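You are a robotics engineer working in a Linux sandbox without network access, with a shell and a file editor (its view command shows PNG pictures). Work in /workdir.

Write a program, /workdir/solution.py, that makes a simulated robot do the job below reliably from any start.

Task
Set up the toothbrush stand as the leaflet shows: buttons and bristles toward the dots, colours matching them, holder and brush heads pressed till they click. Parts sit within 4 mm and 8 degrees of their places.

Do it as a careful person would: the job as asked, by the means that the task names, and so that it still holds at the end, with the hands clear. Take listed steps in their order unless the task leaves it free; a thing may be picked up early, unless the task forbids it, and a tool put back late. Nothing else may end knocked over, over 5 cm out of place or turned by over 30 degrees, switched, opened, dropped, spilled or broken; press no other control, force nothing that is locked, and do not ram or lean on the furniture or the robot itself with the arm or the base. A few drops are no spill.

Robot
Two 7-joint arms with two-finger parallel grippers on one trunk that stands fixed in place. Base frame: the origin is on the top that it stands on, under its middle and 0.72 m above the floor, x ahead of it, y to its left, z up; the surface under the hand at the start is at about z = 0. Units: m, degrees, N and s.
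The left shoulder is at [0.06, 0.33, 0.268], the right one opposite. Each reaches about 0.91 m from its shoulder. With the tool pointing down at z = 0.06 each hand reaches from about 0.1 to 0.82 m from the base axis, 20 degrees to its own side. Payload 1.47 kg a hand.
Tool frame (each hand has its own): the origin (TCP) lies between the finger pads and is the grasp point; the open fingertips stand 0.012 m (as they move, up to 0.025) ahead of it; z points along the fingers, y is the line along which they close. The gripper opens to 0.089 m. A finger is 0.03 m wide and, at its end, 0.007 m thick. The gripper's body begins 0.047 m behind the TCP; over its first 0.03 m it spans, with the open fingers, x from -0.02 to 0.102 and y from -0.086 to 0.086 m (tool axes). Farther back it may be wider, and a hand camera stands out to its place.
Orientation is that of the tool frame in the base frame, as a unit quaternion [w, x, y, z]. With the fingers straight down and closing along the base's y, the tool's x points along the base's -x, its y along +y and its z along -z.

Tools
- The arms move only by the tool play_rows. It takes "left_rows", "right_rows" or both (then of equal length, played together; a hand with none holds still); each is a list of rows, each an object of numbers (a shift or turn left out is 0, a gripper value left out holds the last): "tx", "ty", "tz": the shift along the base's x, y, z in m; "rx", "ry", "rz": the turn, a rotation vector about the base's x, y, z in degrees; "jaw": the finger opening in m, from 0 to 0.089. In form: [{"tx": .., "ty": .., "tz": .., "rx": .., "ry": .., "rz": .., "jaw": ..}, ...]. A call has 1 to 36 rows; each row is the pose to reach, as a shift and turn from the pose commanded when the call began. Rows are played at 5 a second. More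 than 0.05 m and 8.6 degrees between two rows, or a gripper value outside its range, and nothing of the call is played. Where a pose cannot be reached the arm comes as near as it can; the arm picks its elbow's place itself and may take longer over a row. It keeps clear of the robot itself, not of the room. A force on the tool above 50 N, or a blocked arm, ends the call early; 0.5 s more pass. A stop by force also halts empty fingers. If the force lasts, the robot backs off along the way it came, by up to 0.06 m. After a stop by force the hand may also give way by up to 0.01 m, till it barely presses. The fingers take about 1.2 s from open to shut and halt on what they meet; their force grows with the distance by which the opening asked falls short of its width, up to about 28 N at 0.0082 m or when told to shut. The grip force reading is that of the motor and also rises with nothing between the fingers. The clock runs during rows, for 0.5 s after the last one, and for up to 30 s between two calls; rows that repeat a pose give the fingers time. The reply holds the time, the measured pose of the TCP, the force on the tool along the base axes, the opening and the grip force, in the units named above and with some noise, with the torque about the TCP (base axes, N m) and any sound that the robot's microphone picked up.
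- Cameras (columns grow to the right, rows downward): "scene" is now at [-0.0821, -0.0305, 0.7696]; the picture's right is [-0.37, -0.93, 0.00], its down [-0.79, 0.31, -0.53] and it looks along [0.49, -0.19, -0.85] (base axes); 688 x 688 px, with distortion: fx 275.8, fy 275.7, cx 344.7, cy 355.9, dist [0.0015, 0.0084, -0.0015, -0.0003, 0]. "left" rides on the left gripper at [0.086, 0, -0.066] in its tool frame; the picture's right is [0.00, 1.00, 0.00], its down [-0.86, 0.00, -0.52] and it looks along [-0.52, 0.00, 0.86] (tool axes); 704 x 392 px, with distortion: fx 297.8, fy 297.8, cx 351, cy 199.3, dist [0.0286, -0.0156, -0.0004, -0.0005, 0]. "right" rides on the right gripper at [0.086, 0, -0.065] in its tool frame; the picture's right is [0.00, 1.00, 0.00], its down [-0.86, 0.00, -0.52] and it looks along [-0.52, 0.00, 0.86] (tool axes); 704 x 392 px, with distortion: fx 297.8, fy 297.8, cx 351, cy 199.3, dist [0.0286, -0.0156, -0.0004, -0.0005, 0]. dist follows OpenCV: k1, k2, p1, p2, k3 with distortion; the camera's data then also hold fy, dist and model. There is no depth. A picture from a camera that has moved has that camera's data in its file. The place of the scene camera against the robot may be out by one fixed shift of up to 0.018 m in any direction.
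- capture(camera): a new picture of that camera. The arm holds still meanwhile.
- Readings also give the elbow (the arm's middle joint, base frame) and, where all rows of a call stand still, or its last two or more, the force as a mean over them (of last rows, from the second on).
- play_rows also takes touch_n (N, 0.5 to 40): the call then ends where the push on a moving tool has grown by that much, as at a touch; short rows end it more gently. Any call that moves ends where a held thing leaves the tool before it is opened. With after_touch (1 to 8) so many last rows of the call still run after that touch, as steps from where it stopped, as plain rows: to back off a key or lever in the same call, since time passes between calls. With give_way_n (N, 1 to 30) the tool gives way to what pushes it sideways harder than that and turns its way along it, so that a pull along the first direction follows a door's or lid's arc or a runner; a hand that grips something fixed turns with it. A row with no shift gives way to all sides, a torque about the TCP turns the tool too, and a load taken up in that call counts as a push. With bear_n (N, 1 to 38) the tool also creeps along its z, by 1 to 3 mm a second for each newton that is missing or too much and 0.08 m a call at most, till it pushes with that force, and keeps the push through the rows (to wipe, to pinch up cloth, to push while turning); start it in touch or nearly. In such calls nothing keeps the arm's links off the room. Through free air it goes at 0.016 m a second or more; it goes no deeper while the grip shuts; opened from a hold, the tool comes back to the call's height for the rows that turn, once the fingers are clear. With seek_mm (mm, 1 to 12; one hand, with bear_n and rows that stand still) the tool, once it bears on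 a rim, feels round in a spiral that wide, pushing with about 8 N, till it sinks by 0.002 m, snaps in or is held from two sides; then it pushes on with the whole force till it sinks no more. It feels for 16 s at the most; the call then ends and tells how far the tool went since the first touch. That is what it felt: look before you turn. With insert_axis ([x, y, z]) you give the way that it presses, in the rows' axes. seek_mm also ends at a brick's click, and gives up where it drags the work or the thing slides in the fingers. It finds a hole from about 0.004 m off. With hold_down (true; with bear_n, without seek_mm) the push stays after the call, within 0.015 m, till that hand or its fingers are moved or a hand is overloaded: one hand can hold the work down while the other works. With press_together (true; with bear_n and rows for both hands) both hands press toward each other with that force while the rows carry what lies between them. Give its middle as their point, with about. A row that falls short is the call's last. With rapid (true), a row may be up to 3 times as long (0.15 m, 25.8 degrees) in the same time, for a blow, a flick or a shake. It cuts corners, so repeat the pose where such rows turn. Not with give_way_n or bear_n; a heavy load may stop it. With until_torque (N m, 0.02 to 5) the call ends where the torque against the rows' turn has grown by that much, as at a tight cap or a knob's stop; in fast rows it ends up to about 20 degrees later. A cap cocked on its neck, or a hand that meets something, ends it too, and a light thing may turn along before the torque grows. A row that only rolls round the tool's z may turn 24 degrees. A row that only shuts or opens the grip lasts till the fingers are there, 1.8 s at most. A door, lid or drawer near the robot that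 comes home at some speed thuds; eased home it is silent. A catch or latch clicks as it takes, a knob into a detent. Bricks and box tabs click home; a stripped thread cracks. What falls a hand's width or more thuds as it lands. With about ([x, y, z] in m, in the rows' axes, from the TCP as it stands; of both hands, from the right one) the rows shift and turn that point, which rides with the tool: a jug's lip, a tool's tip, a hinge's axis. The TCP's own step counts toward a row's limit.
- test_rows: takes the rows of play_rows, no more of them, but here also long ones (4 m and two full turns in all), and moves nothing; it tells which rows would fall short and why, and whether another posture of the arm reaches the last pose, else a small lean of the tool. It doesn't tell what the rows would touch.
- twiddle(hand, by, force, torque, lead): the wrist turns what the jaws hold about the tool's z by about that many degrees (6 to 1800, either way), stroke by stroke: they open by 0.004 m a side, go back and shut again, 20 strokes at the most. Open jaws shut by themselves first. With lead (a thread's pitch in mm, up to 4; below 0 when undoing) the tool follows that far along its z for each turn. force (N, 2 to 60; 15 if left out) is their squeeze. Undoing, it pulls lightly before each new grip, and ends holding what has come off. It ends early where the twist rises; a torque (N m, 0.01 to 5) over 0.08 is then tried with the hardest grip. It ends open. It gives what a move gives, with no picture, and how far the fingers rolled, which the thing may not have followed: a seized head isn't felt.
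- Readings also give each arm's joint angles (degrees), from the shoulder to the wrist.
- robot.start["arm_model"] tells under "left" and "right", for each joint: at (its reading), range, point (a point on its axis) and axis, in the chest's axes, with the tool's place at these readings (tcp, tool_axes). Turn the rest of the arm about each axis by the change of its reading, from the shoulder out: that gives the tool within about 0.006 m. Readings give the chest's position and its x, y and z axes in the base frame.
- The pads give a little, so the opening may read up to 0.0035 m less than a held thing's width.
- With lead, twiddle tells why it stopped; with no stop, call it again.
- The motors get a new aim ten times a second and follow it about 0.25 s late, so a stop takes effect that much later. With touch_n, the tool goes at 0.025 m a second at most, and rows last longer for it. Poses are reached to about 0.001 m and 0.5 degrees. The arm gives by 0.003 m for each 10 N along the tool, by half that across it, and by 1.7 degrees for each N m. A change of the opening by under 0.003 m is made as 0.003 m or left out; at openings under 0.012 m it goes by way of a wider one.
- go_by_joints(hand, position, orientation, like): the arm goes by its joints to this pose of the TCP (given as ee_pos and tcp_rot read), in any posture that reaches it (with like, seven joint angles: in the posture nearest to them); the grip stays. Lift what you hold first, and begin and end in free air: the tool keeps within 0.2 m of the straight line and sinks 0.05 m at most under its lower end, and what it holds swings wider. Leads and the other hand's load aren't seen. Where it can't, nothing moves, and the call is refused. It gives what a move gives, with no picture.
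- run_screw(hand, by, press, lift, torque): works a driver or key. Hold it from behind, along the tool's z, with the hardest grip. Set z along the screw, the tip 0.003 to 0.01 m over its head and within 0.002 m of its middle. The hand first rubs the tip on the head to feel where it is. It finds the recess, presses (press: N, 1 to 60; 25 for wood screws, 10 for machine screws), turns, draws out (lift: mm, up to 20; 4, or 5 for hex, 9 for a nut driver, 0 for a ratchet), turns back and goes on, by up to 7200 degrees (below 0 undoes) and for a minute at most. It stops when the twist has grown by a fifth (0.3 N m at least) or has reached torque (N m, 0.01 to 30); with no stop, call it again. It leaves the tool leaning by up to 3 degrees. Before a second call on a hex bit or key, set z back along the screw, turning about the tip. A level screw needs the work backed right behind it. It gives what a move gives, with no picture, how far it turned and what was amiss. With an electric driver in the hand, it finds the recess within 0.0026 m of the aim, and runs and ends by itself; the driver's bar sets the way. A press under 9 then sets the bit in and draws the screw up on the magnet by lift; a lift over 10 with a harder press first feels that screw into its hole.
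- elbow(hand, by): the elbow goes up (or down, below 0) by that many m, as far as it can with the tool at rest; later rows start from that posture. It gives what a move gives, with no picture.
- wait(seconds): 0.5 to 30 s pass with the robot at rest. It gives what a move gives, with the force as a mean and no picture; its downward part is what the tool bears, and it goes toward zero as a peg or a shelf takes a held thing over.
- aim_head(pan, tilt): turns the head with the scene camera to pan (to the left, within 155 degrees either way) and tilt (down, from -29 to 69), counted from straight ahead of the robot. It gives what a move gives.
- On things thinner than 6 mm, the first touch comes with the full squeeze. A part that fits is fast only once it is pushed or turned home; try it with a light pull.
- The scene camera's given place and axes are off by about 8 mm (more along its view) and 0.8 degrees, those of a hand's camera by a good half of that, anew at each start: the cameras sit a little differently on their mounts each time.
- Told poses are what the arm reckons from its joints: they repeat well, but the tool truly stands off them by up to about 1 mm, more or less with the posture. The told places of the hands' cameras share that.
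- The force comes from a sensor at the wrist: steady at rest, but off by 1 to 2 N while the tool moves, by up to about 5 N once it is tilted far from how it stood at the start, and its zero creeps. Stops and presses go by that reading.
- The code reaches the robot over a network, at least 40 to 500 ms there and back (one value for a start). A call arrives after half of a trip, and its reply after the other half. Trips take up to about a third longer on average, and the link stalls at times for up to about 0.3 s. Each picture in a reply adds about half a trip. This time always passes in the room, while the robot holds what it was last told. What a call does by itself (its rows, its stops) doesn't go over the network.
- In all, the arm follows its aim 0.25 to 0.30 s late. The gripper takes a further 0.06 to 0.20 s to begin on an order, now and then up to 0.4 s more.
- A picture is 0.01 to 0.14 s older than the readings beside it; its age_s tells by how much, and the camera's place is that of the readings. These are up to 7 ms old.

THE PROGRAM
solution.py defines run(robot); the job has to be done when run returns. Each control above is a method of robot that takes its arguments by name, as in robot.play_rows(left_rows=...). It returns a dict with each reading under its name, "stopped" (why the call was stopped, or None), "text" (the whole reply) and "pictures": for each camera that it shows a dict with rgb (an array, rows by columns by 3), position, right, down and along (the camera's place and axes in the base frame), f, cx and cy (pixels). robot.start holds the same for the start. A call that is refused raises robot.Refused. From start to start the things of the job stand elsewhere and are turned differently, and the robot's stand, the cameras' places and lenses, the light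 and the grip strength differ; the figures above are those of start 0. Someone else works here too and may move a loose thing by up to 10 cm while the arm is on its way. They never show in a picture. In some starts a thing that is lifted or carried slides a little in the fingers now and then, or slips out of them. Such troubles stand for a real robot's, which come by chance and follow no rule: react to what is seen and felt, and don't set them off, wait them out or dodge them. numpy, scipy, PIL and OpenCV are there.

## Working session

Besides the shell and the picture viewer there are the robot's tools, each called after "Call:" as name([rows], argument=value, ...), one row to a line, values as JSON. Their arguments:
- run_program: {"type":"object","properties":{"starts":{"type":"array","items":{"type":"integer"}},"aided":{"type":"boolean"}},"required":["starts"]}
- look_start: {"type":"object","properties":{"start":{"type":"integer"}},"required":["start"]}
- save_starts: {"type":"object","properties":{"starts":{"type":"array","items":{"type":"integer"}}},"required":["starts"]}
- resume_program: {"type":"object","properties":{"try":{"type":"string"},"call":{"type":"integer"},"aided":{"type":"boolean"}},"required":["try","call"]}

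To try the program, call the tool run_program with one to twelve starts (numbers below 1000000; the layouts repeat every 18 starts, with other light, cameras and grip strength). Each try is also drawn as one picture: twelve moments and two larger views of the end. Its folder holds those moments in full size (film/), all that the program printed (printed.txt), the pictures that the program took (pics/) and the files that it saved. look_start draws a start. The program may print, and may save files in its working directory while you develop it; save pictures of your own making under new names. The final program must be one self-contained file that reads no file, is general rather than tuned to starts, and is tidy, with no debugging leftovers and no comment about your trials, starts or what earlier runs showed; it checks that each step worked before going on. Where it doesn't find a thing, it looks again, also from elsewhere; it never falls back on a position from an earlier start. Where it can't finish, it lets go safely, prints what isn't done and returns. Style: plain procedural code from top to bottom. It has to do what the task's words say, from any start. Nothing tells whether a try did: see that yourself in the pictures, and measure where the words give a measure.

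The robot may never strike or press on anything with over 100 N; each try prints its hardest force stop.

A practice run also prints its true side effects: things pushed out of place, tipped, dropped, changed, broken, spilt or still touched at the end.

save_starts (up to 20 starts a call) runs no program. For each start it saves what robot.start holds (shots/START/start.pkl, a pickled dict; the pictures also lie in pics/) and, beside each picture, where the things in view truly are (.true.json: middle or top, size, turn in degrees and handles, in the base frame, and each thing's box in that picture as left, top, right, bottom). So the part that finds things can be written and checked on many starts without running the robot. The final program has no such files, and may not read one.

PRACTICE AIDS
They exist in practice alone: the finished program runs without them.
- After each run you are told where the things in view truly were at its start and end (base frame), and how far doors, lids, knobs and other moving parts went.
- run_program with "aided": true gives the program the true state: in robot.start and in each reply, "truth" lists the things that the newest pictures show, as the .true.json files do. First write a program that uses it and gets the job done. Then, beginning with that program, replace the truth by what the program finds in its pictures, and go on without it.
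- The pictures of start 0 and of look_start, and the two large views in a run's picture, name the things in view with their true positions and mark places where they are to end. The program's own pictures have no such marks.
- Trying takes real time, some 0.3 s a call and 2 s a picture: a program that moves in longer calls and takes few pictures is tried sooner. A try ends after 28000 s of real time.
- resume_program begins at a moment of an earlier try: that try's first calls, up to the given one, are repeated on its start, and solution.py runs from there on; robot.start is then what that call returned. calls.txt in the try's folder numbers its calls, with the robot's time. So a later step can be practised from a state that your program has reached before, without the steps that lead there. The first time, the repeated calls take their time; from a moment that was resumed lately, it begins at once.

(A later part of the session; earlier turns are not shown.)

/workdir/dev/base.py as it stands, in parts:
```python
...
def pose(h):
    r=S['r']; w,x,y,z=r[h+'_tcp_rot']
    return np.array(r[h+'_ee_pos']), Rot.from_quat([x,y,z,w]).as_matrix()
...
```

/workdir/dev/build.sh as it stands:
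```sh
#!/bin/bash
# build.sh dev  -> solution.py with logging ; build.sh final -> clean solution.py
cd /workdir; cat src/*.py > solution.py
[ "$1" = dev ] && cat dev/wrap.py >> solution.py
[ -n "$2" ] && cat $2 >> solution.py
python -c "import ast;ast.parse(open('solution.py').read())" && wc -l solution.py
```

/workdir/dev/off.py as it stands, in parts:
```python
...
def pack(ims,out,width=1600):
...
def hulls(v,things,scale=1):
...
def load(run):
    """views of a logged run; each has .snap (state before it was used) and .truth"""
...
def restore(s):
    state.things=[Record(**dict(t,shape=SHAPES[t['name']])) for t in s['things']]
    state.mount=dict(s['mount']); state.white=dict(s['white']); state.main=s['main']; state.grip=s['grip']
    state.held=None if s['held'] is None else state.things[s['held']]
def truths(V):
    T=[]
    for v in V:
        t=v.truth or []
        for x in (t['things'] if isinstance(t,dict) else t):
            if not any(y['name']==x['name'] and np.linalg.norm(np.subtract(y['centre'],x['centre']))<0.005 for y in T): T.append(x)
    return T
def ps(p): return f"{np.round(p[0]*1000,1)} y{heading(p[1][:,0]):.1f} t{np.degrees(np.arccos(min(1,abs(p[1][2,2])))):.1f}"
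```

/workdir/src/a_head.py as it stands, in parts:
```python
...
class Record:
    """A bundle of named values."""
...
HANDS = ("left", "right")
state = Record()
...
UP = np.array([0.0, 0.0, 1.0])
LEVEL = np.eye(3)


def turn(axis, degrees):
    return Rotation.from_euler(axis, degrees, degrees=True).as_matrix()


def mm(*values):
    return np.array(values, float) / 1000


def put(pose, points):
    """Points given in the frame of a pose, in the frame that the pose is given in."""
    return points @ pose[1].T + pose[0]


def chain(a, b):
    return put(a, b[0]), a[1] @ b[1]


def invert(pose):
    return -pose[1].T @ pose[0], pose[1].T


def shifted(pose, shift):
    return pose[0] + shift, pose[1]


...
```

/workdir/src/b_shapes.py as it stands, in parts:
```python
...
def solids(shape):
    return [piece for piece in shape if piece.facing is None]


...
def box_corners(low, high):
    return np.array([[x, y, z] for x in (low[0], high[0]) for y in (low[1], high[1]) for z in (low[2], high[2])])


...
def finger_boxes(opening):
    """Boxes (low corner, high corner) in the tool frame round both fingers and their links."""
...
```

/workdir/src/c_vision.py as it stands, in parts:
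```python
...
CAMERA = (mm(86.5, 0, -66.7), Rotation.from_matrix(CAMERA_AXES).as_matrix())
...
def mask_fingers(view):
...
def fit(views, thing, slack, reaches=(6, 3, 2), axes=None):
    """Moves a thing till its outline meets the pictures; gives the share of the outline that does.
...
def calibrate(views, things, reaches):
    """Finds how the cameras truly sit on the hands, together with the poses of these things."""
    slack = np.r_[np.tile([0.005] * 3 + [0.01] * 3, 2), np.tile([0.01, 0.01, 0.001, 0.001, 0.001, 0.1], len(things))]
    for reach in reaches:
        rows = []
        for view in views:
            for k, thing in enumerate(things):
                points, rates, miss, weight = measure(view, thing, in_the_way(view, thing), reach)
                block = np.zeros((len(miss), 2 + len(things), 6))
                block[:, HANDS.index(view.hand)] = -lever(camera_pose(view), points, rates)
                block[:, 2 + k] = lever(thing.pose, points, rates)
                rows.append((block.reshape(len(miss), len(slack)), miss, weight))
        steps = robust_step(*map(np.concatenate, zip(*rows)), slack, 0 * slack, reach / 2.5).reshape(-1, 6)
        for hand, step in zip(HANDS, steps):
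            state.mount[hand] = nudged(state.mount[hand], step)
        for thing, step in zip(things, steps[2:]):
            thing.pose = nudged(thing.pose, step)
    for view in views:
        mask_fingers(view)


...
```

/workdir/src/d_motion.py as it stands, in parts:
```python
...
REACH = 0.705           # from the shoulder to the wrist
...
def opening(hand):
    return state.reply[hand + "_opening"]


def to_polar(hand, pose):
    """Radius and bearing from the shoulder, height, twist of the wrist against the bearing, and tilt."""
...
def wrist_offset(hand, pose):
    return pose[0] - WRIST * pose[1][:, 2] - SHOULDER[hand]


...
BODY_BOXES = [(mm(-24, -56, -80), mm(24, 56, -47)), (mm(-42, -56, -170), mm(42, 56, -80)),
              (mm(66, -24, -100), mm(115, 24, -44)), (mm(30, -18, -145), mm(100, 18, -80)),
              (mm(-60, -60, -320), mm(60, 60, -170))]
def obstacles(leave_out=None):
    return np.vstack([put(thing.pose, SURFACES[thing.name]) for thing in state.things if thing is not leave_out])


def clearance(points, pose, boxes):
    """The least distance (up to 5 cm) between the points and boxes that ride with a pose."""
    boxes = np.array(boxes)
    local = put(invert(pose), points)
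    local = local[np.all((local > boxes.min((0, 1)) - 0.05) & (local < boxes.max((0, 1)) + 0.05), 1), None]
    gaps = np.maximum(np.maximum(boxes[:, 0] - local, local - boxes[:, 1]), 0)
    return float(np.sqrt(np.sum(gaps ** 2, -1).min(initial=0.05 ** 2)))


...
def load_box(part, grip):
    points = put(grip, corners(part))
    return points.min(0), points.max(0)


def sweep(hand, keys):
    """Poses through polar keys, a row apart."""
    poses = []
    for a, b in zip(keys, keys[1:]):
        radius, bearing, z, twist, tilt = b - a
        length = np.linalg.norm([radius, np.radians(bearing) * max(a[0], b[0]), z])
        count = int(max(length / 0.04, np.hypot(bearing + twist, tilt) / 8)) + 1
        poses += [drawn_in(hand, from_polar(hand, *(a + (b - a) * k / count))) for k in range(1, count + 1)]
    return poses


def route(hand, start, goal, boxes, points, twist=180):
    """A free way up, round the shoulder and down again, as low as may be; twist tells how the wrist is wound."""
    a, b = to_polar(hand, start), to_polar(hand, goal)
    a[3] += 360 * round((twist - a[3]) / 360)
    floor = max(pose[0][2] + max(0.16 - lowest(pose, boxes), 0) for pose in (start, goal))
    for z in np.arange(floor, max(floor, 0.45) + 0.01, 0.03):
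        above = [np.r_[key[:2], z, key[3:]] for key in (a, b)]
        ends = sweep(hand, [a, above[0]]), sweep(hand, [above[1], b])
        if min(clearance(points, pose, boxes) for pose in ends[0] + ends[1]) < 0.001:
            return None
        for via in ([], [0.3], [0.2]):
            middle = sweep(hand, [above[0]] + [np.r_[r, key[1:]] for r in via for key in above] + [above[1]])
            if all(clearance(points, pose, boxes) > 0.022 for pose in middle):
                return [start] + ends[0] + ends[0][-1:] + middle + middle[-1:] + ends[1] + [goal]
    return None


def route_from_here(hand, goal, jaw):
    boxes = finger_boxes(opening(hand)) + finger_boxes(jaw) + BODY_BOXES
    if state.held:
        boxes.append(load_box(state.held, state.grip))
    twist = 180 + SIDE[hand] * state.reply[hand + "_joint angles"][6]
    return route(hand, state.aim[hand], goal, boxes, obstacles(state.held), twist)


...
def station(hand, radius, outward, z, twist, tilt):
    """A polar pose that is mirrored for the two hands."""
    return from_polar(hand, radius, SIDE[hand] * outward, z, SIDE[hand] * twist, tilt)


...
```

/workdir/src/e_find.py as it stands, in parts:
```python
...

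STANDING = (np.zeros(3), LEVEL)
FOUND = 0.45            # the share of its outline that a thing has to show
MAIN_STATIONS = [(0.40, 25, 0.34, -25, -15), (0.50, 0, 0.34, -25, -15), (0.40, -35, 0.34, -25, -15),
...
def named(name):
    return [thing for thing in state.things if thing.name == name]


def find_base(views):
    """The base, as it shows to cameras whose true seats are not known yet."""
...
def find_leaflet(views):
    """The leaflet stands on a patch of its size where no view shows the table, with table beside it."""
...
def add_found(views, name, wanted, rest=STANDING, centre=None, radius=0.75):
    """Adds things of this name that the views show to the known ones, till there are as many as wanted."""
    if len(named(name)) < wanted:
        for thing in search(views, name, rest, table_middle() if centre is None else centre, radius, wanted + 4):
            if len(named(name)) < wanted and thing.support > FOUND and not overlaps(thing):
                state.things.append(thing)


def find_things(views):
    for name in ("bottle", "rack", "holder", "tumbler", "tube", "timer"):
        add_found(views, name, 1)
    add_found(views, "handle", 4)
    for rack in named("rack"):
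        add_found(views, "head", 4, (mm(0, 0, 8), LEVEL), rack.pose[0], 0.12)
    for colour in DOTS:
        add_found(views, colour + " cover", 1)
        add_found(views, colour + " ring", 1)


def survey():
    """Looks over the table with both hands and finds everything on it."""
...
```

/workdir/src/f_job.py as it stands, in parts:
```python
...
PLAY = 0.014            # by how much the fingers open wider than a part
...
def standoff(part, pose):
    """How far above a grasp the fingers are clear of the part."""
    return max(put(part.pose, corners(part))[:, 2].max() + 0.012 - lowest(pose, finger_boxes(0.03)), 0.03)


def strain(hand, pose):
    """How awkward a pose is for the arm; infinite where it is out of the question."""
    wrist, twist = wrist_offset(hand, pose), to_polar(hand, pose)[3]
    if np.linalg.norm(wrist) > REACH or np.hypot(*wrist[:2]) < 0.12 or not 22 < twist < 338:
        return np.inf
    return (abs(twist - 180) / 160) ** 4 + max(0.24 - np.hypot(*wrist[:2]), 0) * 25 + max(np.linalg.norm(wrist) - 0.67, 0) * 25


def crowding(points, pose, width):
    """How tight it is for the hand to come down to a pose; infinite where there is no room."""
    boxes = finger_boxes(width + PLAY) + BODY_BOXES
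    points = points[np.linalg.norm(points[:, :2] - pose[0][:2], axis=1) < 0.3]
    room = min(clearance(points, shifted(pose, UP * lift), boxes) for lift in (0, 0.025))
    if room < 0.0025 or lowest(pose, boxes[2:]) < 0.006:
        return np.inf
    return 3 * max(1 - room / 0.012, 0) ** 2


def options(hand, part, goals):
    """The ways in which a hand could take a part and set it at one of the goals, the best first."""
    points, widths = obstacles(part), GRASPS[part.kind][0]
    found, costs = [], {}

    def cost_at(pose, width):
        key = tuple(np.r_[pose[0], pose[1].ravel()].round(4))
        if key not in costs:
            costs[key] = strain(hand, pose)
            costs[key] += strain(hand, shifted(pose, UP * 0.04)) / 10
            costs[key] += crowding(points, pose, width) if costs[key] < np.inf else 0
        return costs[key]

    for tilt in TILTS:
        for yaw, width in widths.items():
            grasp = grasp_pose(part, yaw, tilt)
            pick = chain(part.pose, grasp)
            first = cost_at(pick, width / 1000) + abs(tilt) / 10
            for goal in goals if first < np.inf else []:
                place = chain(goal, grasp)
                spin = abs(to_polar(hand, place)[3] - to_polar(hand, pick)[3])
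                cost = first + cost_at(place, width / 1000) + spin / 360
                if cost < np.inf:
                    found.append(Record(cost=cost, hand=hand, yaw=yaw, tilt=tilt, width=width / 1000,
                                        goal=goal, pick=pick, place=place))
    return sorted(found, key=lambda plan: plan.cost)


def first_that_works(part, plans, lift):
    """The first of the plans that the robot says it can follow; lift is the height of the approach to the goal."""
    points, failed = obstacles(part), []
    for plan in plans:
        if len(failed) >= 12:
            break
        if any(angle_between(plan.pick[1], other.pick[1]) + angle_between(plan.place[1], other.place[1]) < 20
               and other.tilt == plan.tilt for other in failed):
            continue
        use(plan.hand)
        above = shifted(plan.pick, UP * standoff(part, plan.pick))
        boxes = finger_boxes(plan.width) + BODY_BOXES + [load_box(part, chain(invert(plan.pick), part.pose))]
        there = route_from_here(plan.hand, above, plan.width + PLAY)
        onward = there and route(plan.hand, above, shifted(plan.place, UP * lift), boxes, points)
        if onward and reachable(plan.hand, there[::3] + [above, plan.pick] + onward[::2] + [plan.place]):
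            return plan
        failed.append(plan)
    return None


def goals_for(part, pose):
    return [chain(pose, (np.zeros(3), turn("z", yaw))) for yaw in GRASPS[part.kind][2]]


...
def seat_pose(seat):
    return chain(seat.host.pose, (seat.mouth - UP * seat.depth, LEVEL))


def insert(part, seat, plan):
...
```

```bash
cd /workdir && sed -i 's/np.tile(\[0.01, 0.01, 0.001, 0.001, 0.001, 0.1\], len(things))/np.tile([0.01, 0.01, 1e-7, 1e-7, 1e-7, 0.1], len(things))/' src/c_vision.py && cat > tmp/t1.py <<'E'
import sys; sys.path.insert(0,'dev')
from off import *
run=sys.argv[1]
V=load(run); T=truths(V); restore(V[7].snap)
def M(): print([np.round(state.mount[h][0]*1000,1) for h in HANDS],[np.round(Rotation.from_matrix(CAMERA[1].T@state.mount[h][1]).as_rotvec(degrees=True),2) for h in HANDS],ps(base.pose),[round(fit([v],Record(**base.__dict__),(0,)*6,(2,)),2) for v in V])
for v in V: mask_fingers(v)
base=find_base(V[:8]); state.things.append(base); M()
calibrate(V[:8],[base],(14,10,6,3,2)); M()
state.things.append(find_leaflet(V[:8]))
calibrate(V,[base],(14,10,6,3,2)); M()
find_things(V)
calibrate(V, [thing for thing in state.things if thing.kind in ("base", "rack", "holder", "handle")], (3, 2)); M()
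for t in state.things[3:]:
    x=min(T,key=lambda x:np.linalg.norm(np.array(x['centre'][:2])-t.pose[0][:2]))
    print(t.name,ps(t.pose),round(getattr(t,'support',0),2),'|',x['name'],np.round((t.pose[0][:2]-x['centre'][:2])*1000,1),x.get('yaw'))
pack([hulls(v,state.things[3:]) for v in V[9:15]],'tmp/a.png',2120)
E
python tmp/t1.py 012_start14
```

```text
[array([ 86.5,   0. , -66.7]), array([ 86.5,   0. , -66.7])] [array([0., 0., 0.]), array([0., 0., 0.])] [ 363.9 -255.6    0. ] y-40.3 t0.0 [0.44, 0.16, 0.16, 0.0, 0.08, 0.08, 0.11, 0.44, 0.07, 0.4, 0.08, 0.15, 0.2, 0.11, 0.21]
[array([ 86.5,   0. , -66.7]), array([ 82.1,  -4.3, -61.9])] [array([0., 0., 0.]), array([-0.1 ,  0.17, -0.35])] [ 366.4 -260.8    0. ] y-40.0 t0.0 [0.99, 0.95, 1.0, 0.92, 1.0, 0.99, 0.88, 0.96, 1.0, 0.99, 0.96, 0.9, 0.22, 0.17, 0.23]
[array([ 77.9,  -1.6, -59.2]), array([ 82.2,  -4.1, -62.3])] [array([-0.16, -0.46, -0.14]), array([-0.11,  0.15, -0.37])] [ 366.4 -260.9    0. ] y-40.0 t0.0 [0.97, 0.95, 1.0, 0.92, 1.0, 0.99, 0.85, 0.93, 1.0, 0.99, 0.96, 1.0, 1.0, 1.0, 0.99]
[array([ 77.5,  -1.3, -59.5]), array([ 81.8,  -4.1, -62.5])] [array([-0.14, -0.49, -0.23]), array([-0.05,  0.14, -0.36])] [ 366.4 -260.9    0. ] y-40.0 t0.0 [0.97, 0.95, 1.0, 0.85, 1.0, 0.99, 0.86, 0.95, 1.0, 0.99, 0.96, 1.0, 1.0, 1.0, 0.97]
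base [ 366.4 -260.9    0. ] y-40.0 t0.0 0 | toothbrush base [-1.6  0.1] -40.0
leaflet [571.5 -85.1   0. ] y-47.0 t0.0 0 | bristle cover [107.5  84.9] 159.0
rack [207.3 -53.5   0. ] y-45.0 t0.0 0.91 | colour ring [37.3 90.5] -120.0
holder [ 272. -428.   -0.] y112.5 t0.0 0.91 | bristle cover [  -2. -110.] 129.0
tumbler [ 541.7 -348.3   -0. ] y0.6 t0.0 0.89 | tooth tumbler [-1.3  0.7] -59.0
tube [ 671.7 -526.     0. ] y139.1 t0.0 0.63 | mint paste tube [-1.3  1. ] 139.0
timer [ 679.1 -439.6    0. ] y7.7 t0.0 0.69 | sand timer [-1.9  1.4] 104.0
handle [ 524.9 -482.9   -0. ] y-87.9 t0.0 0.88 | toothbrush handle [-1.1  1.1] -89.0
handle [ 476.  -403.8   -0. ] y-26.9 t0.0 0.77 | toothbrush handle [-1.   1.2] -28.0
handle [ 590.5 -437.9   -0. ] y-19.8 t0.0 0.83 | toothbrush handle [-1.5  1.1] -20.0
handle [ 464.7 -509.1   -0. ] y-14.0 t0.0 0.78 | toothbrush handle [-1.3  0.9] -12.0
head [248.2 -52.2   8. ] y-45.0 t0.0 0.62 | colour ring [-46.8 -82.2] -177.0
head [287.8 -91.9   8. ] y-46.3 t0.0 0.65 | colour ring [  -7.2 -121.9] -177.0
head [209.1 -12.7   8. ] y-45.6 t0.0 0.61 | colour ring [-19.9 -72.7] -124.0
head [169.6  26.6   8. ] y-48.1 t0.0 0.55 | colour ring [-59.4 -33.4] -124.0
blue cover [ 462.5 -169.9   -0. ] y-20.5 t0.0 0.81 | bristle cover [-1.5  0.1] 159.0
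blue ring [ 109.1 -102.     0. ] y11.9 t0.0 0.92 | colour ring [-0.9  0. ] 125.0
red cover [ 273.1 -317.4    0. ] y129.0 t0.0 0.85 | bristle cover [-0.9  0.6] 129.0
red ring [ 168.8 -144.7    0. ] y2.2 t0.0 0.9 | colour ring [-1.2 -0.7] -120.0
yellow cover [ 17.4 -94.2   0. ] y131.4 t0.0 0.66 | bristle cover [-0.6 -0.2] 136.0
yellow ring [294.   29.7   0. ] y2.3 t0.0 0.88 | colour ring [-1.  -0.3] -177.0
purple cover [170.7 113.4   0. ] y15.5 t0.0 0.88 | bristle cover [-1.3 -0.6] 11.0
purple ring [228.5  59.6   0. ] y-25.5 t0.0 0.87 | colour ring [-0.5 -0.4] -124.0
```

```bash
cd /workdir && cat > tmp/t2.py <<'E'
import sys; sys.path.insert(0,'dev')
from off import *
V=load('012_start1'); restore(V[7].snap)
base=find_base(V[:8]); state.things.append(base)
calibrate(V[:8],[base],(14,10,6,3,2))
state.things.append(find_leaflet(V[:8]))
calibrate(V,[base],(14,10,6,3,2))
find_things(V)
pickle.dump(dict(things=[dict(t.__dict__,shape=None) for t in state.things],mount=state.mount,white=state.white,main=state.main,grip=None,held=None),open('tmp/s1.pkl','wb'))
E
python tmp/t2.py; cat > tmp/t3.py <<'E'
import sys; sys.path.insert(0,'dev')
from off import *
restore(pickle.load(open('tmp/s1.pkl','rb')))
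base=named('base')[0]; part=named('holder')[0]
seat=Record(host=base,mouth=mm(50,31,26),depth=.02)
for hand in HANDS:
  for p in options(hand,part,goals_for(part,seat_pose(seat))):
    above=shifted(p.pick,UP*standoff(part,p.pick))
    boxes = finger_boxes(p.width) + BODY_BOXES + [load_box(part, chain(invert(p.pick), part.pose))]
    there=route(hand,station(hand,.25,50,.42,180,0),above,finger_boxes(.06)+BODY_BOXES,obstacles())
    onward=route(hand,above,shifted(p.place,UP*.034),boxes,obstacles(part))
    print(hand,p.yaw,p.tilt,round(p.cost,1),to_polar(hand,p.pick),to_polar(hand,p.place),there and len(there),onward and len(onward))
    if there and hand=='left': print(np.array([to_polar(hand,q) for q in there[::3]]))
E
python tmp/t3.py
```

```text
left 0 0 4.2 [  0.1364 -49.2006   0.0472 189.1091  -0.    ] [  0.3314 -14.4124   0.0532  58.6888   0.    ] 26 24
[[  0.25    50.       0.42   180.       0.    ]
 [  0.2405  41.7333   0.42   180.7591  -0.    ]
 [  0.2121  16.9331   0.42   183.0364  -0.    ]
 [  0.1837  -7.867    0.42   185.3136  -0.    ]
 [  0.1553 -32.6671   0.42   187.5909  -0.    ]
 [  0.1364 -49.2006   0.42   189.1091  -0.    ]
 [  0.1364 -49.2006   0.3057 189.1091  -0.    ]
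 [  0.1364 -49.2006   0.1915 189.1091  -0.    ]
 [  0.1364 -49.2006   0.0772 189.1091  -0.    ]]
left 0 24 4.4 [  0.1342 -49.3523   0.05   189.2608  24.    ] [  0.3326 -14.0821   0.056   58.3584  24.    ] 26 None
[[  0.25    50.       0.42   180.       0.    ]
 [  0.2403  41.7206   0.42   180.7717   2.    ]
 [  0.2114  16.8826   0.42   183.0869   8.    ]
 [  0.1824  -7.9555   0.42   185.4021  14.    ]
 [  0.1535 -32.7935   0.42   187.7173  20.    ]
 [  0.1342 -49.3523   0.42   189.2608  24.    ]
 [  0.1342 -49.3523   0.3067 189.2608  24.    ]
 [  0.1342 -49.3523   0.1933 189.2608  24.    ]
 [  0.1342 -49.3523   0.08   189.2608  24.    ]]
left 0 12 4.5 [  0.1311 -49.5743   0.0488 189.4828  12.    ] [  0.3343 -13.6215   0.0548  57.8979  12.    ] 26 None
[[  0.25    50.       0.42   180.       0.    ]
 [  0.2401  41.7021   0.42   180.7902   1.    ]
 [  0.2104  16.8086   0.42   183.1609   4.    ]
 [  0.1806  -8.085    0.42   185.5317   7.    ]
 [  0.1509 -32.9786   0.42   187.9024  10.    ]
 [  0.1311 -49.5743   0.42   189.4828  12.    ]
 [  0.1311 -49.5743   0.3063 189.4828  12.    ]
 [  0.1311 -49.5743   0.1925 189.4828  12.    ]
 [  0.1311 -49.5743   0.0788 189.4828  12.    ]]
right 180 -36 5.1 [  0.5626  80.6965   0.05   239.2121 -36.    ] [  0.6584  60.9919   0.056  163.2845 -36.    ] 48 None
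```

```bash
cd /workdir && python - <<'E'
p='src/d_motion.py'; s=open(p).read()
a=s.index('def clearance('); b=s.index('def sweep(')
s=s[:a]+'''def hand_bulk(*openings):
    """A bulk is a list of frames in the tool's frame, each with its boxes."""
    return [(STANDING, np.array(BODY_BOXES + [box for width in openings for box in finger_boxes(width)]))]


def load_bulk(part, grip):
    return [(grip, np.array([(piece.points.min(0), piece.points.max(0)) for piece in solids(part.shape)]))]


def clearance(points, pose, bulk):
    """The least distance (up to 5 cm) between the points and a bulk that rides with a pose."""
    least = 0.05
    for frame, boxes in bulk:
        local = put(invert(chain(pose, frame)), points)
        local = local[np.all((local > boxes.min((0, 1)) - least) & (local < boxes.max((0, 1)) + least), 1), None]
        gaps = np.maximum(np.maximum(boxes[:, 0] - local, local - boxes[:, 1]), 0)
        least = float(np.sqrt(np.sum(gaps ** 2, -1).min(initial=least ** 2)))
    return least


def lowest(pose, boxes):
    return min(put(pose, box_corners(*box))[:, 2].min() for box in boxes)


'''+s[b:]
s=s.replace("def route(hand, start, goal, boxes, points, twist=180):","def route(hand, start, goal, bulk, points, twist=180):")
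s=s.replace("    floor = max(pose[0][2] + max(0.16 - lowest(pose, boxes), 0) for pose in (start, goal))","    floor = max(pose[0][2] + max(0.16 - lowest(chain(pose, frame), boxes), 0)\n                for pose in (start, goal) for frame, boxes in bulk)")
s=s.replace("clearance(points, pose, boxes)","clearance(points, pose, bulk)")
s=s.replace('''    boxes = finger_boxes(opening(hand)) + finger_boxes(jaw) + BODY_BOXES
    if state.held:
        boxes.append(load_box(state.held, state.grip))
''','''    bulk = hand_bulk(opening(hand), jaw) + (load_bulk(state.held, state.grip) if state.held else [])
''').replace("goal, boxes, obstacles","goal, bulk, obstacles")
open(p,'w').write(s)
p='src/a_head.py'; s=open(p).read()
s=s.replace("LEVEL = np.eye(3)\n","LEVEL = np.eye(3)\nSTANDING = (np.zeros(3), LEVEL)\n")
open(p,'w').write(s)
p='src/e_find.py'; s=open(p).read()
s=s.replace("STANDING = (np.zeros(3), LEVEL)\n","")
s=s.replace('''        add_found(views, colour + " ring", 1)
''','''        add_found(views, colour + " ring", 1)
        for rack in named("rack"):
            add_found(views, colour + " ring", 1, (mm(0, 0, 8), LEVEL), rack.pose[0], 0.12)
''')
open(p,'w').write(s)
p='src/f_job.py'; s=open(p).read()
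a=s.index('def strain('); b=s.index('def options(')
s=s[:a]+'''def strain(hand, pose):
    """How awkward a pose is for the arm; infinite where it is out of the question."""
    wrist, (_, bearing, _, twist, _) = wrist_offset(hand, pose), to_polar(hand, pose)
    outward, across, up = turn("z", -bearing) @ wrist
    stretch, fold = np.linalg.norm(wrist), np.linalg.norm([max(outward - 0.05, 0), across / 2, up])
    if stretch > REACH or fold < 0.13 or outward < 0.08 or not 22 < twist < 338:
        return np.inf
    return (abs(twist - 180) / 160) ** 4 + 40 * max(0.18 - fold, 0) + 25 * max(stretch - 0.67, 0)


def crowding(points, pose, width):
    """How tight it is for the hand to come down to a pose; infinite where there is no room."""
    points = points[np.linalg.norm(points[:, :2] - pose[0][:2], axis=1) < 0.3]
    room = min(clearance(points, shifted(pose, UP * lift), hand_bulk(width + PLAY)) for lift in (0, 0.025))
    if room < 0.0025 or lowest(pose, BODY_BOXES) < 0.006:
        return np.inf
    return 3 * max(1 - room / 0.012, 0) ** 2


'''+s[b:]
s=s.replace("boxes = finger_boxes(plan.width) + BODY_BOXES + [load_box(part, chain(invert(plan.pick), part.pose))]","bulk = hand_bulk(plan.width) + load_bulk(part, chain(invert(plan.pick), part.pose))").replace("UP * lift), boxes, points)","UP * lift), bulk, points)")
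open(p,'w').write(s)
E
grep -n "boxes" src/d_motion.py src/f_job.py; dev/build.sh dev
```

```text
src/d_motion.py:137:    """A bulk is a list of frames in the tool's frame, each with its boxes."""
src/d_motion.py:138:    return [(STANDING, np.array(BODY_BOXES + [box for width in openings for box in finger_boxes(width)]))]
src/d_motion.py:148:    for frame, boxes in bulk:
src/d_motion.py:150:        local = local[np.all((local > boxes.min((0, 1)) - least) & (local < boxes.max((0, 1)) + least), 1), None]
src/d_motion.py:151:        gaps = np.maximum(np.maximum(boxes[:, 0] - local, local - boxes[:, 1]), 0)
src/d_motion.py:156:def lowest(pose, boxes):
src/d_motion.py:157:    return min(put(pose, box_corners(*box))[:, 2].min() for box in boxes)
src/d_motion.py:175:    floor = max(pose[0][2] + max(0.16 - lowest(chain(pose, frame), boxes), 0)
src/d_motion.py:176:                for pose in (start, goal) for frame, boxes in bulk)
src/f_job.py:28:    sunk = 0.001 - lowest(chain(part.pose, pose), finger_boxes(widths[yaw] / 1000))
src/f_job.py:34:    return max(put(part.pose, corners(part))[:, 2].max() + 0.012 - lowest(pose, finger_boxes(0.03)), 0.03)
1155 solution.py
```

Call:
run_program(starts=[1,14], aided=true)

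```text
start 1: the program ran to its end; ended at 169 s after 81 calls; force stops 0; side effects: teeth timer is still touched; picture: runs/013_start1/film.png
truly, at the start (base frame, m): toothbrush base middle [0.366, 0.19, 0.013], turned 44.0 degrees; toothbrush handle middle [0.27, 0.059, 0.07], turned -139.0 degrees; colour ring middle [0.643, 0.55, 0.004], turned 117.0 degrees; bristle cover middle [0.377, 0.577, 0.013], turned -36.0 degrees; toothbrush handle middle [0.201, 0.05, 0.07], turned -117.0 degrees; colour ring middle [0.494, 0.421, 0.004], turned -151.0 degrees; bristle cover middle [0.47, 0.46, 0.013], turned -129.0 degrees; toothbrush handle middle [0.169, -0.03, 0.07], turned -99.0 degrees; colour ring middle [0.662, 0.328, 0.004], turned 179.0 degrees; bristle cover middle [0.509, 0.644, 0.013], turned 129.0 degrees; toothbrush handle middle [0.11, 0.018, 0.07], turned -107.0 degrees; colour ring middle [0.616, 0.444, 0.012], turned 70.0 degrees; bristle cover middle [0.723, 0.322, 0.013], turned -82.0 degrees; tooth tumbler middle [0.313, 0.349, 0.038], turned -134.0 degrees; mint paste tube middle [0.249, -0.033, 0.056], turned 47.0 degrees; sand timer middle [0.288, -0.081, 0.038], turned 97.0 degrees
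truly, at the end (base frame, m): toothbrush base middle [0.366, 0.19, 0.013], turned 44.0 degrees; toothbrush handle middle [0.27, 0.059, 0.07], turned -139.0 degrees; colour ring middle [0.643, 0.55, 0.004], turned 117.0 degrees; bristle cover middle [0.377, 0.577, 0.013], turned -36.0 degrees; toothbrush handle middle [0.201, 0.05, 0.07], turned -117.0 degrees; colour ring middle [0.494, 0.421, 0.004], turned -151.0 degrees; bristle cover middle [0.47, 0.46, 0.013], turned -129.0 degrees; toothbrush handle middle [0.169, -0.03, 0.07], turned -99.0 degrees; bristle cover middle [0.509, 0.644, 0.013], turned 129.0 degrees; toothbrush handle middle [0.11, 0.018, 0.07], turned -107.0 degrees; colour ring middle [0.616, 0.444, 0.012], turned 70.0 degrees; tooth tumbler middle [0.313, 0.349, 0.038], turned -134.0 degrees; mint paste tube middle [0.249, -0.033, 0.056], turned 47.0 degrees; sand timer middle [0.289, -0.082, 0.067], turned 97.0 degrees; toothbrush head middle [0.635, 0.409, 0.042], turned -131.0 degrees; toothbrush head middle [0.598, 0.367, 0.042], turned -131.0 degrees
~~~^^^^^^^^^^^^^^^^^^^^^^^^^^^^^^^^^^^^^^^^^^^^^^^^^^
  File "solution.py", line 1134, in g
    try: r=f(*a,**k)
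           ~^^^^^^^^
  File "solution.py", line 710, in travel
    raise Trouble("there is no free way for the %s hand" % hand)
<run_path>.Trouble: there is no free way for the left hand

start 14: the program ran to its end; ended at 783 s after 434 calls; force stops 0; side effects: none; picture: runs/013_start14/film.png
truly, at the start (base frame, m): toothbrush base middle [0.368, -0.261, 0.013], turned -40.0 degrees; toothbrush handle middle [0.477, -0.405, 0.07], turned -28.0 degrees; colour ring middle [0.11, -0.102, 0.004], turned 125.0 degrees; bristle cover middle [0.464, -0.17, 0.013], turned 159.0 degrees; toothbrush handle middle [0.526, -0.484, 0.07], turned -89.0 degrees; colour ring middle [0.17, -0.144, 0.004], turned -120.0 degrees; bristle cover middle [0.274, -0.318, 0.013], turned 129.0 degrees; toothbrush handle middle [0.592, -0.439, 0.07], turned -20.0 degrees; colour ring middle [0.295, 0.03, 0.004], turned -177.0 degrees; bristle cover middle [0.018, -0.094, 0.013], turned 136.0 degrees; toothbrush handle middle [0.466, -0.51, 0.07], turned -12.0 degrees; colour ring middle [0.229, 0.06, 0.004], turned -124.0 degrees; bristle cover middle [0.172, 0.114, 0.013], turned 11.0 degrees; tooth tumbler middle [0.543, -0.349, 0.038], turned -59.0 degrees; mint paste tube middle [0.673, -0.527, 0.056], turned 139.0 degrees; sand timer middle [0.681, -0.441, 0.038], turned 104.0 degrees
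truly, at the end (base frame, m): toothbrush base middle [0.368, -0.261, 0.013], turned -40.0 degrees; toothbrush handle middle [0.328, -0.264, 0.078], turned -42.0 degrees; colour ring middle [0.283, -0.227, 0.127], turned 73.0 degrees; bristle cover middle [0.282, -0.229, 0.188], turned 140.0 degrees; toothbrush handle middle [0.284, -0.227, 0.078], turned -42.0 degrees; colour ring middle [0.328, -0.264, 0.127], turned -151.0 degrees; bristle cover middle [0.325, -0.267, 0.188], turned -37.0 degrees; toothbrush handle middle [0.373, -0.301, 0.078], turned -45.0 degrees; colour ring middle [0.372, -0.301, 0.127], turned 114.0 degrees; bristle cover middle [0.37, -0.303, 0.188], turned 141.0 degrees; toothbrush handle middle [0.417, -0.338, 0.078], turned -42.0 degrees; colour ring middle [0.417, -0.338, 0.127], turned 168.0 degrees; bristle cover middle [0.48, -0.357, 0.008], turned 69.0 degrees; tooth tumbler middle [0.328, -0.187, 0.054], turned -26.0 degrees; mint paste tube middle [0.409, -0.256, 0.082], turned 139.0 degrees; sand timer middle [0.447, -0.288, 0.058], turned 123.0 degrees
```

View /workdir/runs/013_start14/film.png

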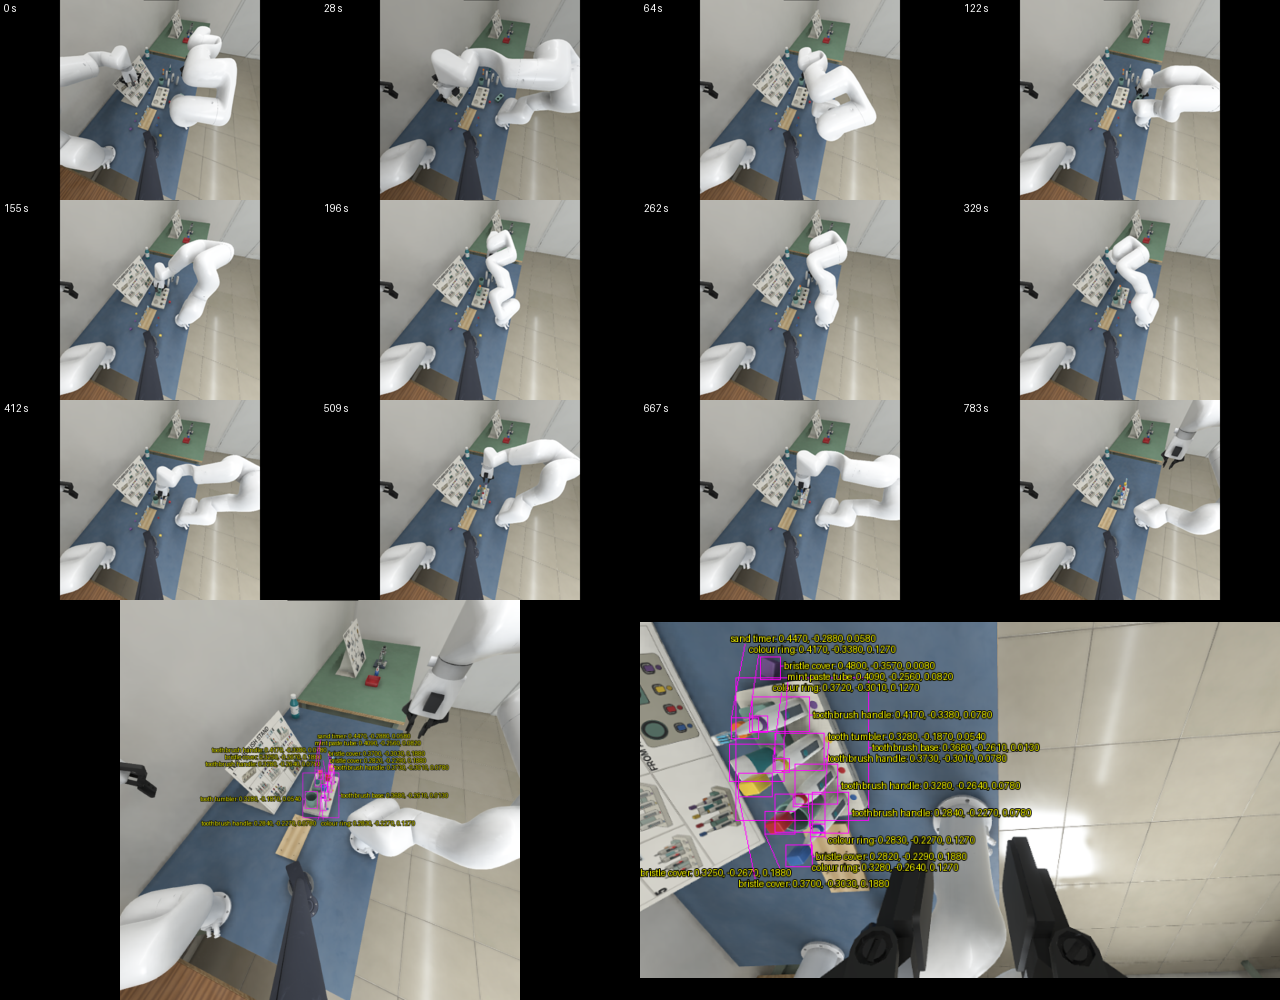

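```bash
cd /workdir && awk '/PLAN holder/{f=1} f' runs/013_start14/log.txt | grep -v look | cut -c1-230 | head -125
```

```text
[54 117s] PLAN holder 8 right yaw0 tilt0 cost1.6 pick[ 23.4 -24.8   4.7 137.3   0. ] place[ 37.    9.5   5.3 310.5  -0. ]
[54 117s] TAKE holder
[56 122s]   r n19  [ 271.8 -427.5   77.1] F [-0.3, 0.0, 0.0] jaw 60.0/0.1 [-23 -34  -2 175  -2  39  44]  
[57 122s]     fit holder s0.92 d[-0.4  0.1  0.4] r[-0. -0. -0.] at [ 271.7 -427.6   -0.4] y112.5 t0.0
[58 124s]   r n3  [ 271.8 -427.5   77.1] F [-0.2, 0.0, 0.1] jaw 60.0/0.1   
[59 126s]   r n8 {'touch_n': 5} [ 271.2 -427.4   46.5] F [-0.1, -0.2, 0.2] jaw 60.0/0.1   
[60 127s]   r n2  [ 271.2 -427.4   46.6] F [-0.2, -0.4, 0.6] jaw 46.1/23.1   
[61 129s]   r n7  [ 271.5 -427.2   76.8] F [-0.1, -0.4, -0.6] jaw 46.1/22.7   
[62 129s]     fit holder s0.93 d[-0.2  0.4  0.2] r[0.1 0.1 0. ] at [ 271.2 -427.4   29.5] y112.4 t0.1
[62 129s] INSERT holder
[64 136s]   r n26  [ 403.2 -313.5  207.9] F [-0.3, -0.1, -0.3] jaw 46.1/22.9 [ 26 -25 -22 143 -10  61 -88]  
[65 139s]   r n14  [ 424.5 -269.9   87.8] F [-0.2, -0.2, -0.3] jaw 46.1/22.7 [  37   -6  -28  148   -4   36 -127]  
[66 139s]     fit base s0.95 d[-0.8  0.4  0. ] r[ 0.1  0.2 -0. ] at [ 367.2 -261.    -0. ] y-40.0 t0.2
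[66 139s]     fit holder s0.97 d[ 0.1 -0.  -0. ] r[-0. -0. -0.] at [ 424.5 -269.4   40.6] y-40.1 t0.2
[66 139s]   goal [ 425.6 -269.9   74.9]
[67 141s]   r n6  [ 425.7 -270.2   75.2] F [0.1, -0.2, -0.2] jaw 46.1/22.4   
[67 141s]   lined d[-0.3 -0.2 -0.3] r[-0.2 -0.2  0.1]
[68 143s]   r n20 {'touch_n': 6} [ 425.6 -269.9   68.4] F [-0.5, 0.1, 1.1] jaw 46.1/22.3  stopped in row 8 (right hand): touch;  {'stopped in row 8 (right hand)': "the force on the tool changed by as much as was asked; the command
[69 147s]   r n15 {'bear_n': 30} [ 427.1 -270.8   51.9] F [-10.2, -3.0, 26.4] jaw 46.1/22.7   {'heard': 'snap'}
[70 148s]   r n3  [ 427.1 -270.9   51.8] F [-6.4, -3.4, 20.5] jaw 46.1/23.0   
[70 148s]   release: part at [52.  31.2  4.9] y-0.1 t0.2 in base frame
[71 150s]   r n2  [ 426.9 -271.    51.8] F [-0.2, 0.2, 0.2] jaw 60.0/0.1   
[72 152s]   r n6  [ 425.6 -270.1   74.1] F [-0.3, 0.0, 0.2] jaw 60.0/0.0   
[73 152s]     fit holder s0.98 d[ 1.6 -0.2 -6.7] r[ 0.1  0.1 -0.1] at [ 425.8 -269.6   11.2] y-40.0 t0.2
[73 152s] SET holder [50.3 31.  11.5] y-0.0 t0.1
[74 152s] PLAN timer 1799 right yaw165 tilt0 cost0.0 pick[ 62.9 -10.    7.7 176.6  -0. ] place[ 39.    6.2   9.2 178.7   0.2]
[74 152s] TAKE timer
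[76 162s]   r n31  [ 679.1 -439.1  112.1] F [-0.4, 0.0, 0.0] jaw 36.0/0.1 [ 16  43 -37  82  27  63 -12]  
[77 162s]     fit timer s0.71 d[0.1 0.4 0.2] r[-0.   0.  -1.2] at [ 679.1 -440.    -0.2] y2.7 t0.0
[78 163s]   r n3  [ 679.1 -439.3  112.2] F [-0.3, -0.2, 0.2] jaw 36.0/0.1   
[79 165s]   r n9 {'touch_n': 5} [ 679.1 -439.2   77.3] F [-0.2, -0.1, 0.2] jaw 36.0/0.0   
[80 167s]   r n2  [ 679.1 -439.2   77.4] F [-0.1, -0.1, 0.3] jaw 22.8/27.3   
[81 170s]   r n8  [ 679.6 -439.5  107.4] F [-0.2, -0.3, 0.1] jaw 22.8/27.5   
[82 170s]     fit timer s0.54 d[-0.2  0.1 -0. ] r[ 0.  -0.3  0. ] at [ 679.4 -439.8   29.8] y2.7 t0.4
[82 170s] INSERT timer
[84 175s]   r n21  [ 447.3 -287.   138.9] F [-0.6, -0.1, -0.1] jaw 22.8/27.5 [ 41 -10 -35 141  -8  47   7]  
[85 175s]     fit base s0.92 d[-1.5  0.   0.6] r[-0.1 -0.   0. ] at [ 365.7 -261.2   -0.7] y-40.1 t0.2
[85 175s]     fit holder s0.94 d[-0.6 -0.4 -0. ] r[ 0.  0. -0.] at [ 423.6 -269.5   10.6] y-40.1 t0.2
[85 175s]     fit timer s0.80 d[0.1 0.  0.7] r[0.1 0.6 0. ] at [ 447.6 -287.4   60.6] y20.1 t0.4
[85 175s]   goal [ 445.5 -286.9  126.8]
[86 177s]   r n6  [ 446.2 -286.3  127. ] F [-0.1, 0.0, 0.0] jaw 22.8/27.6   
[87 178s]   r n3  [ 446.1 -286.7  128.5] F [-0.1, -0.1, -0.1] jaw 22.8/27.5   
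[88 179s]   r n3  [ 444.7 -287.1  127.3] F [-0.1, 0.0, -0.1] jaw 22.8/27.4   
[89 180s]   r n3  [ 445.  -286.8  128.6] F [0.0, 0.2, 0.1] jaw 22.8/27.0   
[89 180s]   lined d[-0.5 -0.2 -1.8] r[-0.1 -0.2 -0.1]
[90 186s]   r n28 {'touch_n': 6} [ 445.8 -286.6   97.7] F [-0.2, -0.1, 0.5] jaw 22.8/27.2  stopped in row 25 (right hand): touch;  {'stopped in row 25 (right hand)': "the force on the tool changed by as much as was asked; the comm
[90 186s]   release: part at [77.5 31.  20.5] y60.2 t0.1 in base frame
[91 187s]   r n2  [ 445.7 -286.7   97.6] F [-0.5, -0.1, 0.1] jaw 36.4/0.1   
[92 189s]   r n6  [ 445.3 -286.9  131.3] F [-0.2, 0.0, 0.1] jaw 36.4/0.1   
[93 189s]     fit timer s0.95 d[-0.2  0.1  0.2] r[0.1 0.3 0.1] at [ 444.9 -287.5   19.2] y20.0 t0.0
[93 189s] SET timer [77.5 30.8 20.3] y60.1 t0.2
[94 189s] PLAN tube 14 right yaw180 tilt0 cost0.1 pick[ 64.2 -17.8  11.1 156.9   0. ] place[ 35.5  12.1  12.6 127.8   0.1]
[94 189s] TAKE tube
[96 194s]   r n21  [ 671.2 -526.3  148.3] F [-0.2, 0.1, 0.2] jaw 24.5/0.0 [  7  44 -38  75  27  70   9]  
[97 194s]     fit tube s0.68 d[-0.6 -0.3  0. ] r[ 0.  -0.   0.2] at [ 671.4 -525.4   -0. ] y-41.0 t0.0
[98 196s]   r n3  [ 670.6 -525.1  148.4] F [-0.4, -0.3, 0.3] jaw 24.5/0.1   
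[99 198s]   r n10 {'touch_n': 5} [ 671.1 -525.6  110.9] F [-0.3, 0.1, 0.1] jaw 24.5/0.0   
[100 200s]   r n2  [ 671.1 -525.6  110.9] F [-0.5, -0.2, 0.4] jaw 10.4/23.0   
[101 202s]   r n8  [ 671.2 -525.5  141.3] F [-0.4, -0.1, -0.7] jaw 10.4/23.1   
[102 202s]     fit tube s0.60 d[-0.5 -0.9 -0. ] r[ 0.4 -1.3  0.5] at [ 671.2 -525.    30.4] y-41.5 t1.4
[102 202s] INSERT tube
[104 208s]   r n25  [ 405.6 -254.2  171.7] F [-0.5, 0.0, -0.4] jaw 10.4/23.4 [ 45 -21 -31 145 -15  55  65]  
[105 208s]     fit base s0.99 d[-0.  -0.5 -0.4] r[-0.   0.1  0. ] at [ 366.  -260.8   -0.3] y-40.1 t0.2
[105 208s]     fit holder s0.90 d[ 0.1 -0.1 -0. ] r[-0. -0.  0.] at [ 424.  -269.1   11.1] y-40.1 t0.1
[105 208s]     fit tube s0.57 d[-0.3  0.2  0.2] r[-0.  -0.2  0.1] at [ 405.8 -256.    60.6] y-40.2 t0.6
[105 208s]   goal [ 406.1 -253.   160.1]
[106 210s]   r n5  [ 405.3 -253.1  160.4] F [-0.5, 0.2, -0.7] jaw 10.4/23.3   
[107 211s]   r n3  [ 405.8 -253.2  161.3] F [-0.4, -0.1, -0.7] jaw 10.4/22.6   
[107 211s]   lined d[-0.   0.4 -1.2] r[-0.2  0.1  0.1]
[108 216s]   r n28 {'touch_n': 6} [ 406.4 -253.   137. ] F [-0.7, -0.2, 0.5] jaw 10.4/23.9  stopped in row 20 (right hand): touch;  {'stopped in row 20 (right hand)': "the force on the tool changed by as much as was asked; the com
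[108 216s]   release: part at [28.  30.5 26.4] y-0.2 t0.2 in base frame
[109 217s]   r n2  [ 406.4 -253.   137. ] F [-0.5, 0.0, 0.3] jaw 24.5/0.1   
[110 219s]   r n6  [ 406.2 -252.9  175.6] F [-0.3, 0.2, 0.1] jaw 24.5/0.0   
[111 219s]     fit tube s0.46 d[-0.9  0.2 -0.6] r[ 0.2 -1.3 -0.1] at [ 406.3 -255.    26.5] y-40.2 t1.3
[111 219s] SET tube [27.1 30.3 26.9] y-0.1 t1.2
[112 219s] PLAN tumbler 1338 right yaw165 tilt0 cost0.0 pick[ 48.2  -2.2   7.5 168.4   0. ] place[ 30.3  28.3   8.6 171.7   0.2]
[112 219s] TAKE tumbler
[114 226s]   r n14  [ 541.5 -348.8  111.5] F [-0.4, 0.4, 0.0] jaw 71.6/0.1 [ 41  16 -45 123  15  47   1]  
[115 226s]     fit tumbler s0.82 d[0.  0.  0.4] r[-0.   0.  -2.1] at [ 541.7 -348.4   -0.4] y3.3 t0.0
[116 228s]   r n3  [ 541.5 -348.8  111.5] F [-0.3, 0.3, 0.0] jaw 71.6/0.1   
[117 230s]   r n10 {'touch_n': 5} [ 541.5 -348.3   74.9] F [-0.5, 0.2, 0.1] jaw 71.6/0.1   
[118 232s]   r n2  [ 541.6 -348.3   75.2] F [-0.3, 0.2, 0.3] jaw 55.9/26.7   
[119 234s]   r n8  [ 540.7 -348.5  104.4] F [-0.3, 0.5, -0.5] jaw 55.9/27.5   
[120 234s]     fit tumbler s0.85 d[-0.4 -0.   0. ] r[ 0.  -0.   1.1] at [ 540.4 -348.6   28.7] y2.2 t0.2
[120 234s] INSERT tumbler
[122 240s]   r n24  [ 326.3 -186.6  115.4] F [-0.1, 0.2, -0.2] jaw 55.9/27.6 [ 55 -25 -28 158 -16  45  21]  
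[123 240s]     fit base s0.89 d[-0.5  1.   0.6] r[-0.1 -0.1 -0.1] at [ 365.9 -261.9   -0.9] y-39.9 t0.3
[123 240s]     fit tumbler s0.82 d[-0.2  0.1  0.1] r[-0.1 -0.1 -0.1] at [ 325.7 -187.4   39.7] y34.3 t0.5
[123 240s]   goal [ 326.4 -187.4  102.7]
[124 242s]   r n6  [ 326.  -187.5  102.5] F [-0.3, 0.2, -0.4] jaw 55.9/27.4   
[125 243s]   r n3  [ 326.  -187.5  104.4] F [-0.2, 0.1, -0.1] jaw 55.9/27.3   
[126 244s]   r n3  [ 326.3 -187.4  103. ] F [-0.5, 0.0, -0.5] jaw 55.9/27.0   
[126 244s]   lined d[-0.1  0.  -0.3] r[-0.1 -0.3 -0.2]
[127 247s]   r n17 {'touch_n': 6} [ 327.2 -186.9   91.6] F [-0.5, 0.0, 1.0] jaw 55.9/27.4  stopped in row 12 (right hand): touch;  {'stopped in row 12 (right hand)': "the force on the tool changed by as much as was asked; the comm
[127 247s]   release: part at [-77.5  31.8  16.9] y74.3 t0.1 in base frame
[128 249s]   r n2  [ 326.2 -186.7   91.4] F [-0.4, -0.1, -0.1] jaw 71.6/0.2   
[129 251s]   r n6  [ 326.4 -187.2  128. ] F [-0.6, 0.2, -0.2] jaw 71.6/0.0   
[130 251s]     fit tumbler s0.85 d[-0.4 -0.5  0.4] r[0.2 0.4 0.2] at [ 326.3 -187.3   15.5] y34.2 t0.2
[130 251s] SET tumbler [-78.2  31.7  16.5] y74.1 t0.4
[131 251s] PLAN handle 15 right yaw270 tilt0 cost0.0 pick[ 48.9 -18.2  10.7 200.2   0. ] place[ 24.4  24.9  11.  205.2   0.3]
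[131 251s] TAKE handle
[133 257s]   r n22  [ 523.8 -483.3  175.7] F [-0.5, 0.2, 0.2] jaw 42.8/0.0 [ 45  16 -67 117  18  58 -33]  
[134 257s]     fit handle s0.76 d[0.6 0.5 0.2] r[-0.  -0.  -2.8] at [ 525.5 -483.3   -0.2] y-85.2 t0.0
[135 258s]   r n3  [ 524.7 -483.6  175.8] F [-0.5, 0.1, 0.0] jaw 42.8/0.0   
[136 262s]   r n16 {'touch_n': 5} [ 524.5 -483.3  106.3] F [-0.6, 0.2, -0.2] jaw 42.8/0.0   
[137 264s]   r n2  [ 524.5 -483.3  106.2] F [-0.6, 0.0, -0.1] jaw 28.4/22.1   
[138 266s]   r n8  [ 524.6 -483.4  135.8] F [-0.5, 0.2, -1.1] jaw 28.4/22.4   
[139 266s]     fit handle s0.81 d[-0.9  0.1  0.7] r[ 0.2 -0.   0.7] at [ 524.8 -483.3   28.7] y-86.0 t0.3
[139 266s] INSERT handle
[141 272s]   r n27  [ 280.2 -227.5  145.8] F [-0.4, 0.1, -1.1] jaw 28.4/22.5 [ 54 -48 -29 165 -25  61  -5]  
[142 272s]     fit base s0.95 d[ 0.4  0.5 -0.2] r[-0.  -0.   0.1] at [ 366.6 -261.9   -0.7] y-40.0 t0.3
[142 272s]     fit handle s0.67 d[-0.3 -0.   0.4] r[0.1 0.2 0.3] at [ 280.  -228.2   38.4] y-40.2 t0.2
[142 272s]   goal [ 282.2 -226.4  134.9]
[143 274s]   r n5  [ 280.6 -227.1  134.8] F [-0.5, 0.0, -1.0] jaw 28.4/22.0   
[144 275s]   r n3  [ 282.2 -226.7  135.4] F [-0.7, 0.0, -1.0] jaw 28.4/22.3   
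[144 275s]   lined d[-0.2  0.2 -0.5] r[0.  0.2 0.3]
[145 280s]   r n21 {'touch_n': 6} [ 282.5 -226.4  114.6] F [-0.5, 0.0, 0.3] jaw 28.4/22.4  stopped in row 17 (right hand): touch;  {'stopped in row 17 (right hand)': "the force on the tool changed by as much as was asked; the comm
[145 280s]   release: part at [-86.8 -27.4   7.7] y-0.3 t0.2 in base frame
[146 281s]   r n2  [ 282.5 -226.4  114.6] F [-0.6, 0.1, 0.0] jaw 42.8/0.1   
[147 283s]   r n9  [ 281.7 -226.6  184.2] F [-0.6, 0.0, -0.3] jaw 42.8/0.1   
[148 283s]     fit handle s0.68 d[-0.1 -0.5  0.2] r[0.  0.3 1.4] at [ 282.  -226.9    7. ] y-41.6 t0.2
[148 283s] SET handle [-87.3 -27.5   7.5] y-1.6 t0.5
[149 283s] PLAN handle 5 right yaw180 tilt0 cost0.1 pick[ 42.3 -10.1  10.7 162.9  -0. ] place[ 27.5  13.8  11.  126.2   0. ]
[149 283s] TAKE handle
[151 289s]   r n18  [ 475.2 -403.8  177.1] F [-0.4, -0.3, -0.2] jaw 37.6/0.0 [ 37  -8 -46 132  -7  54  22]  
```

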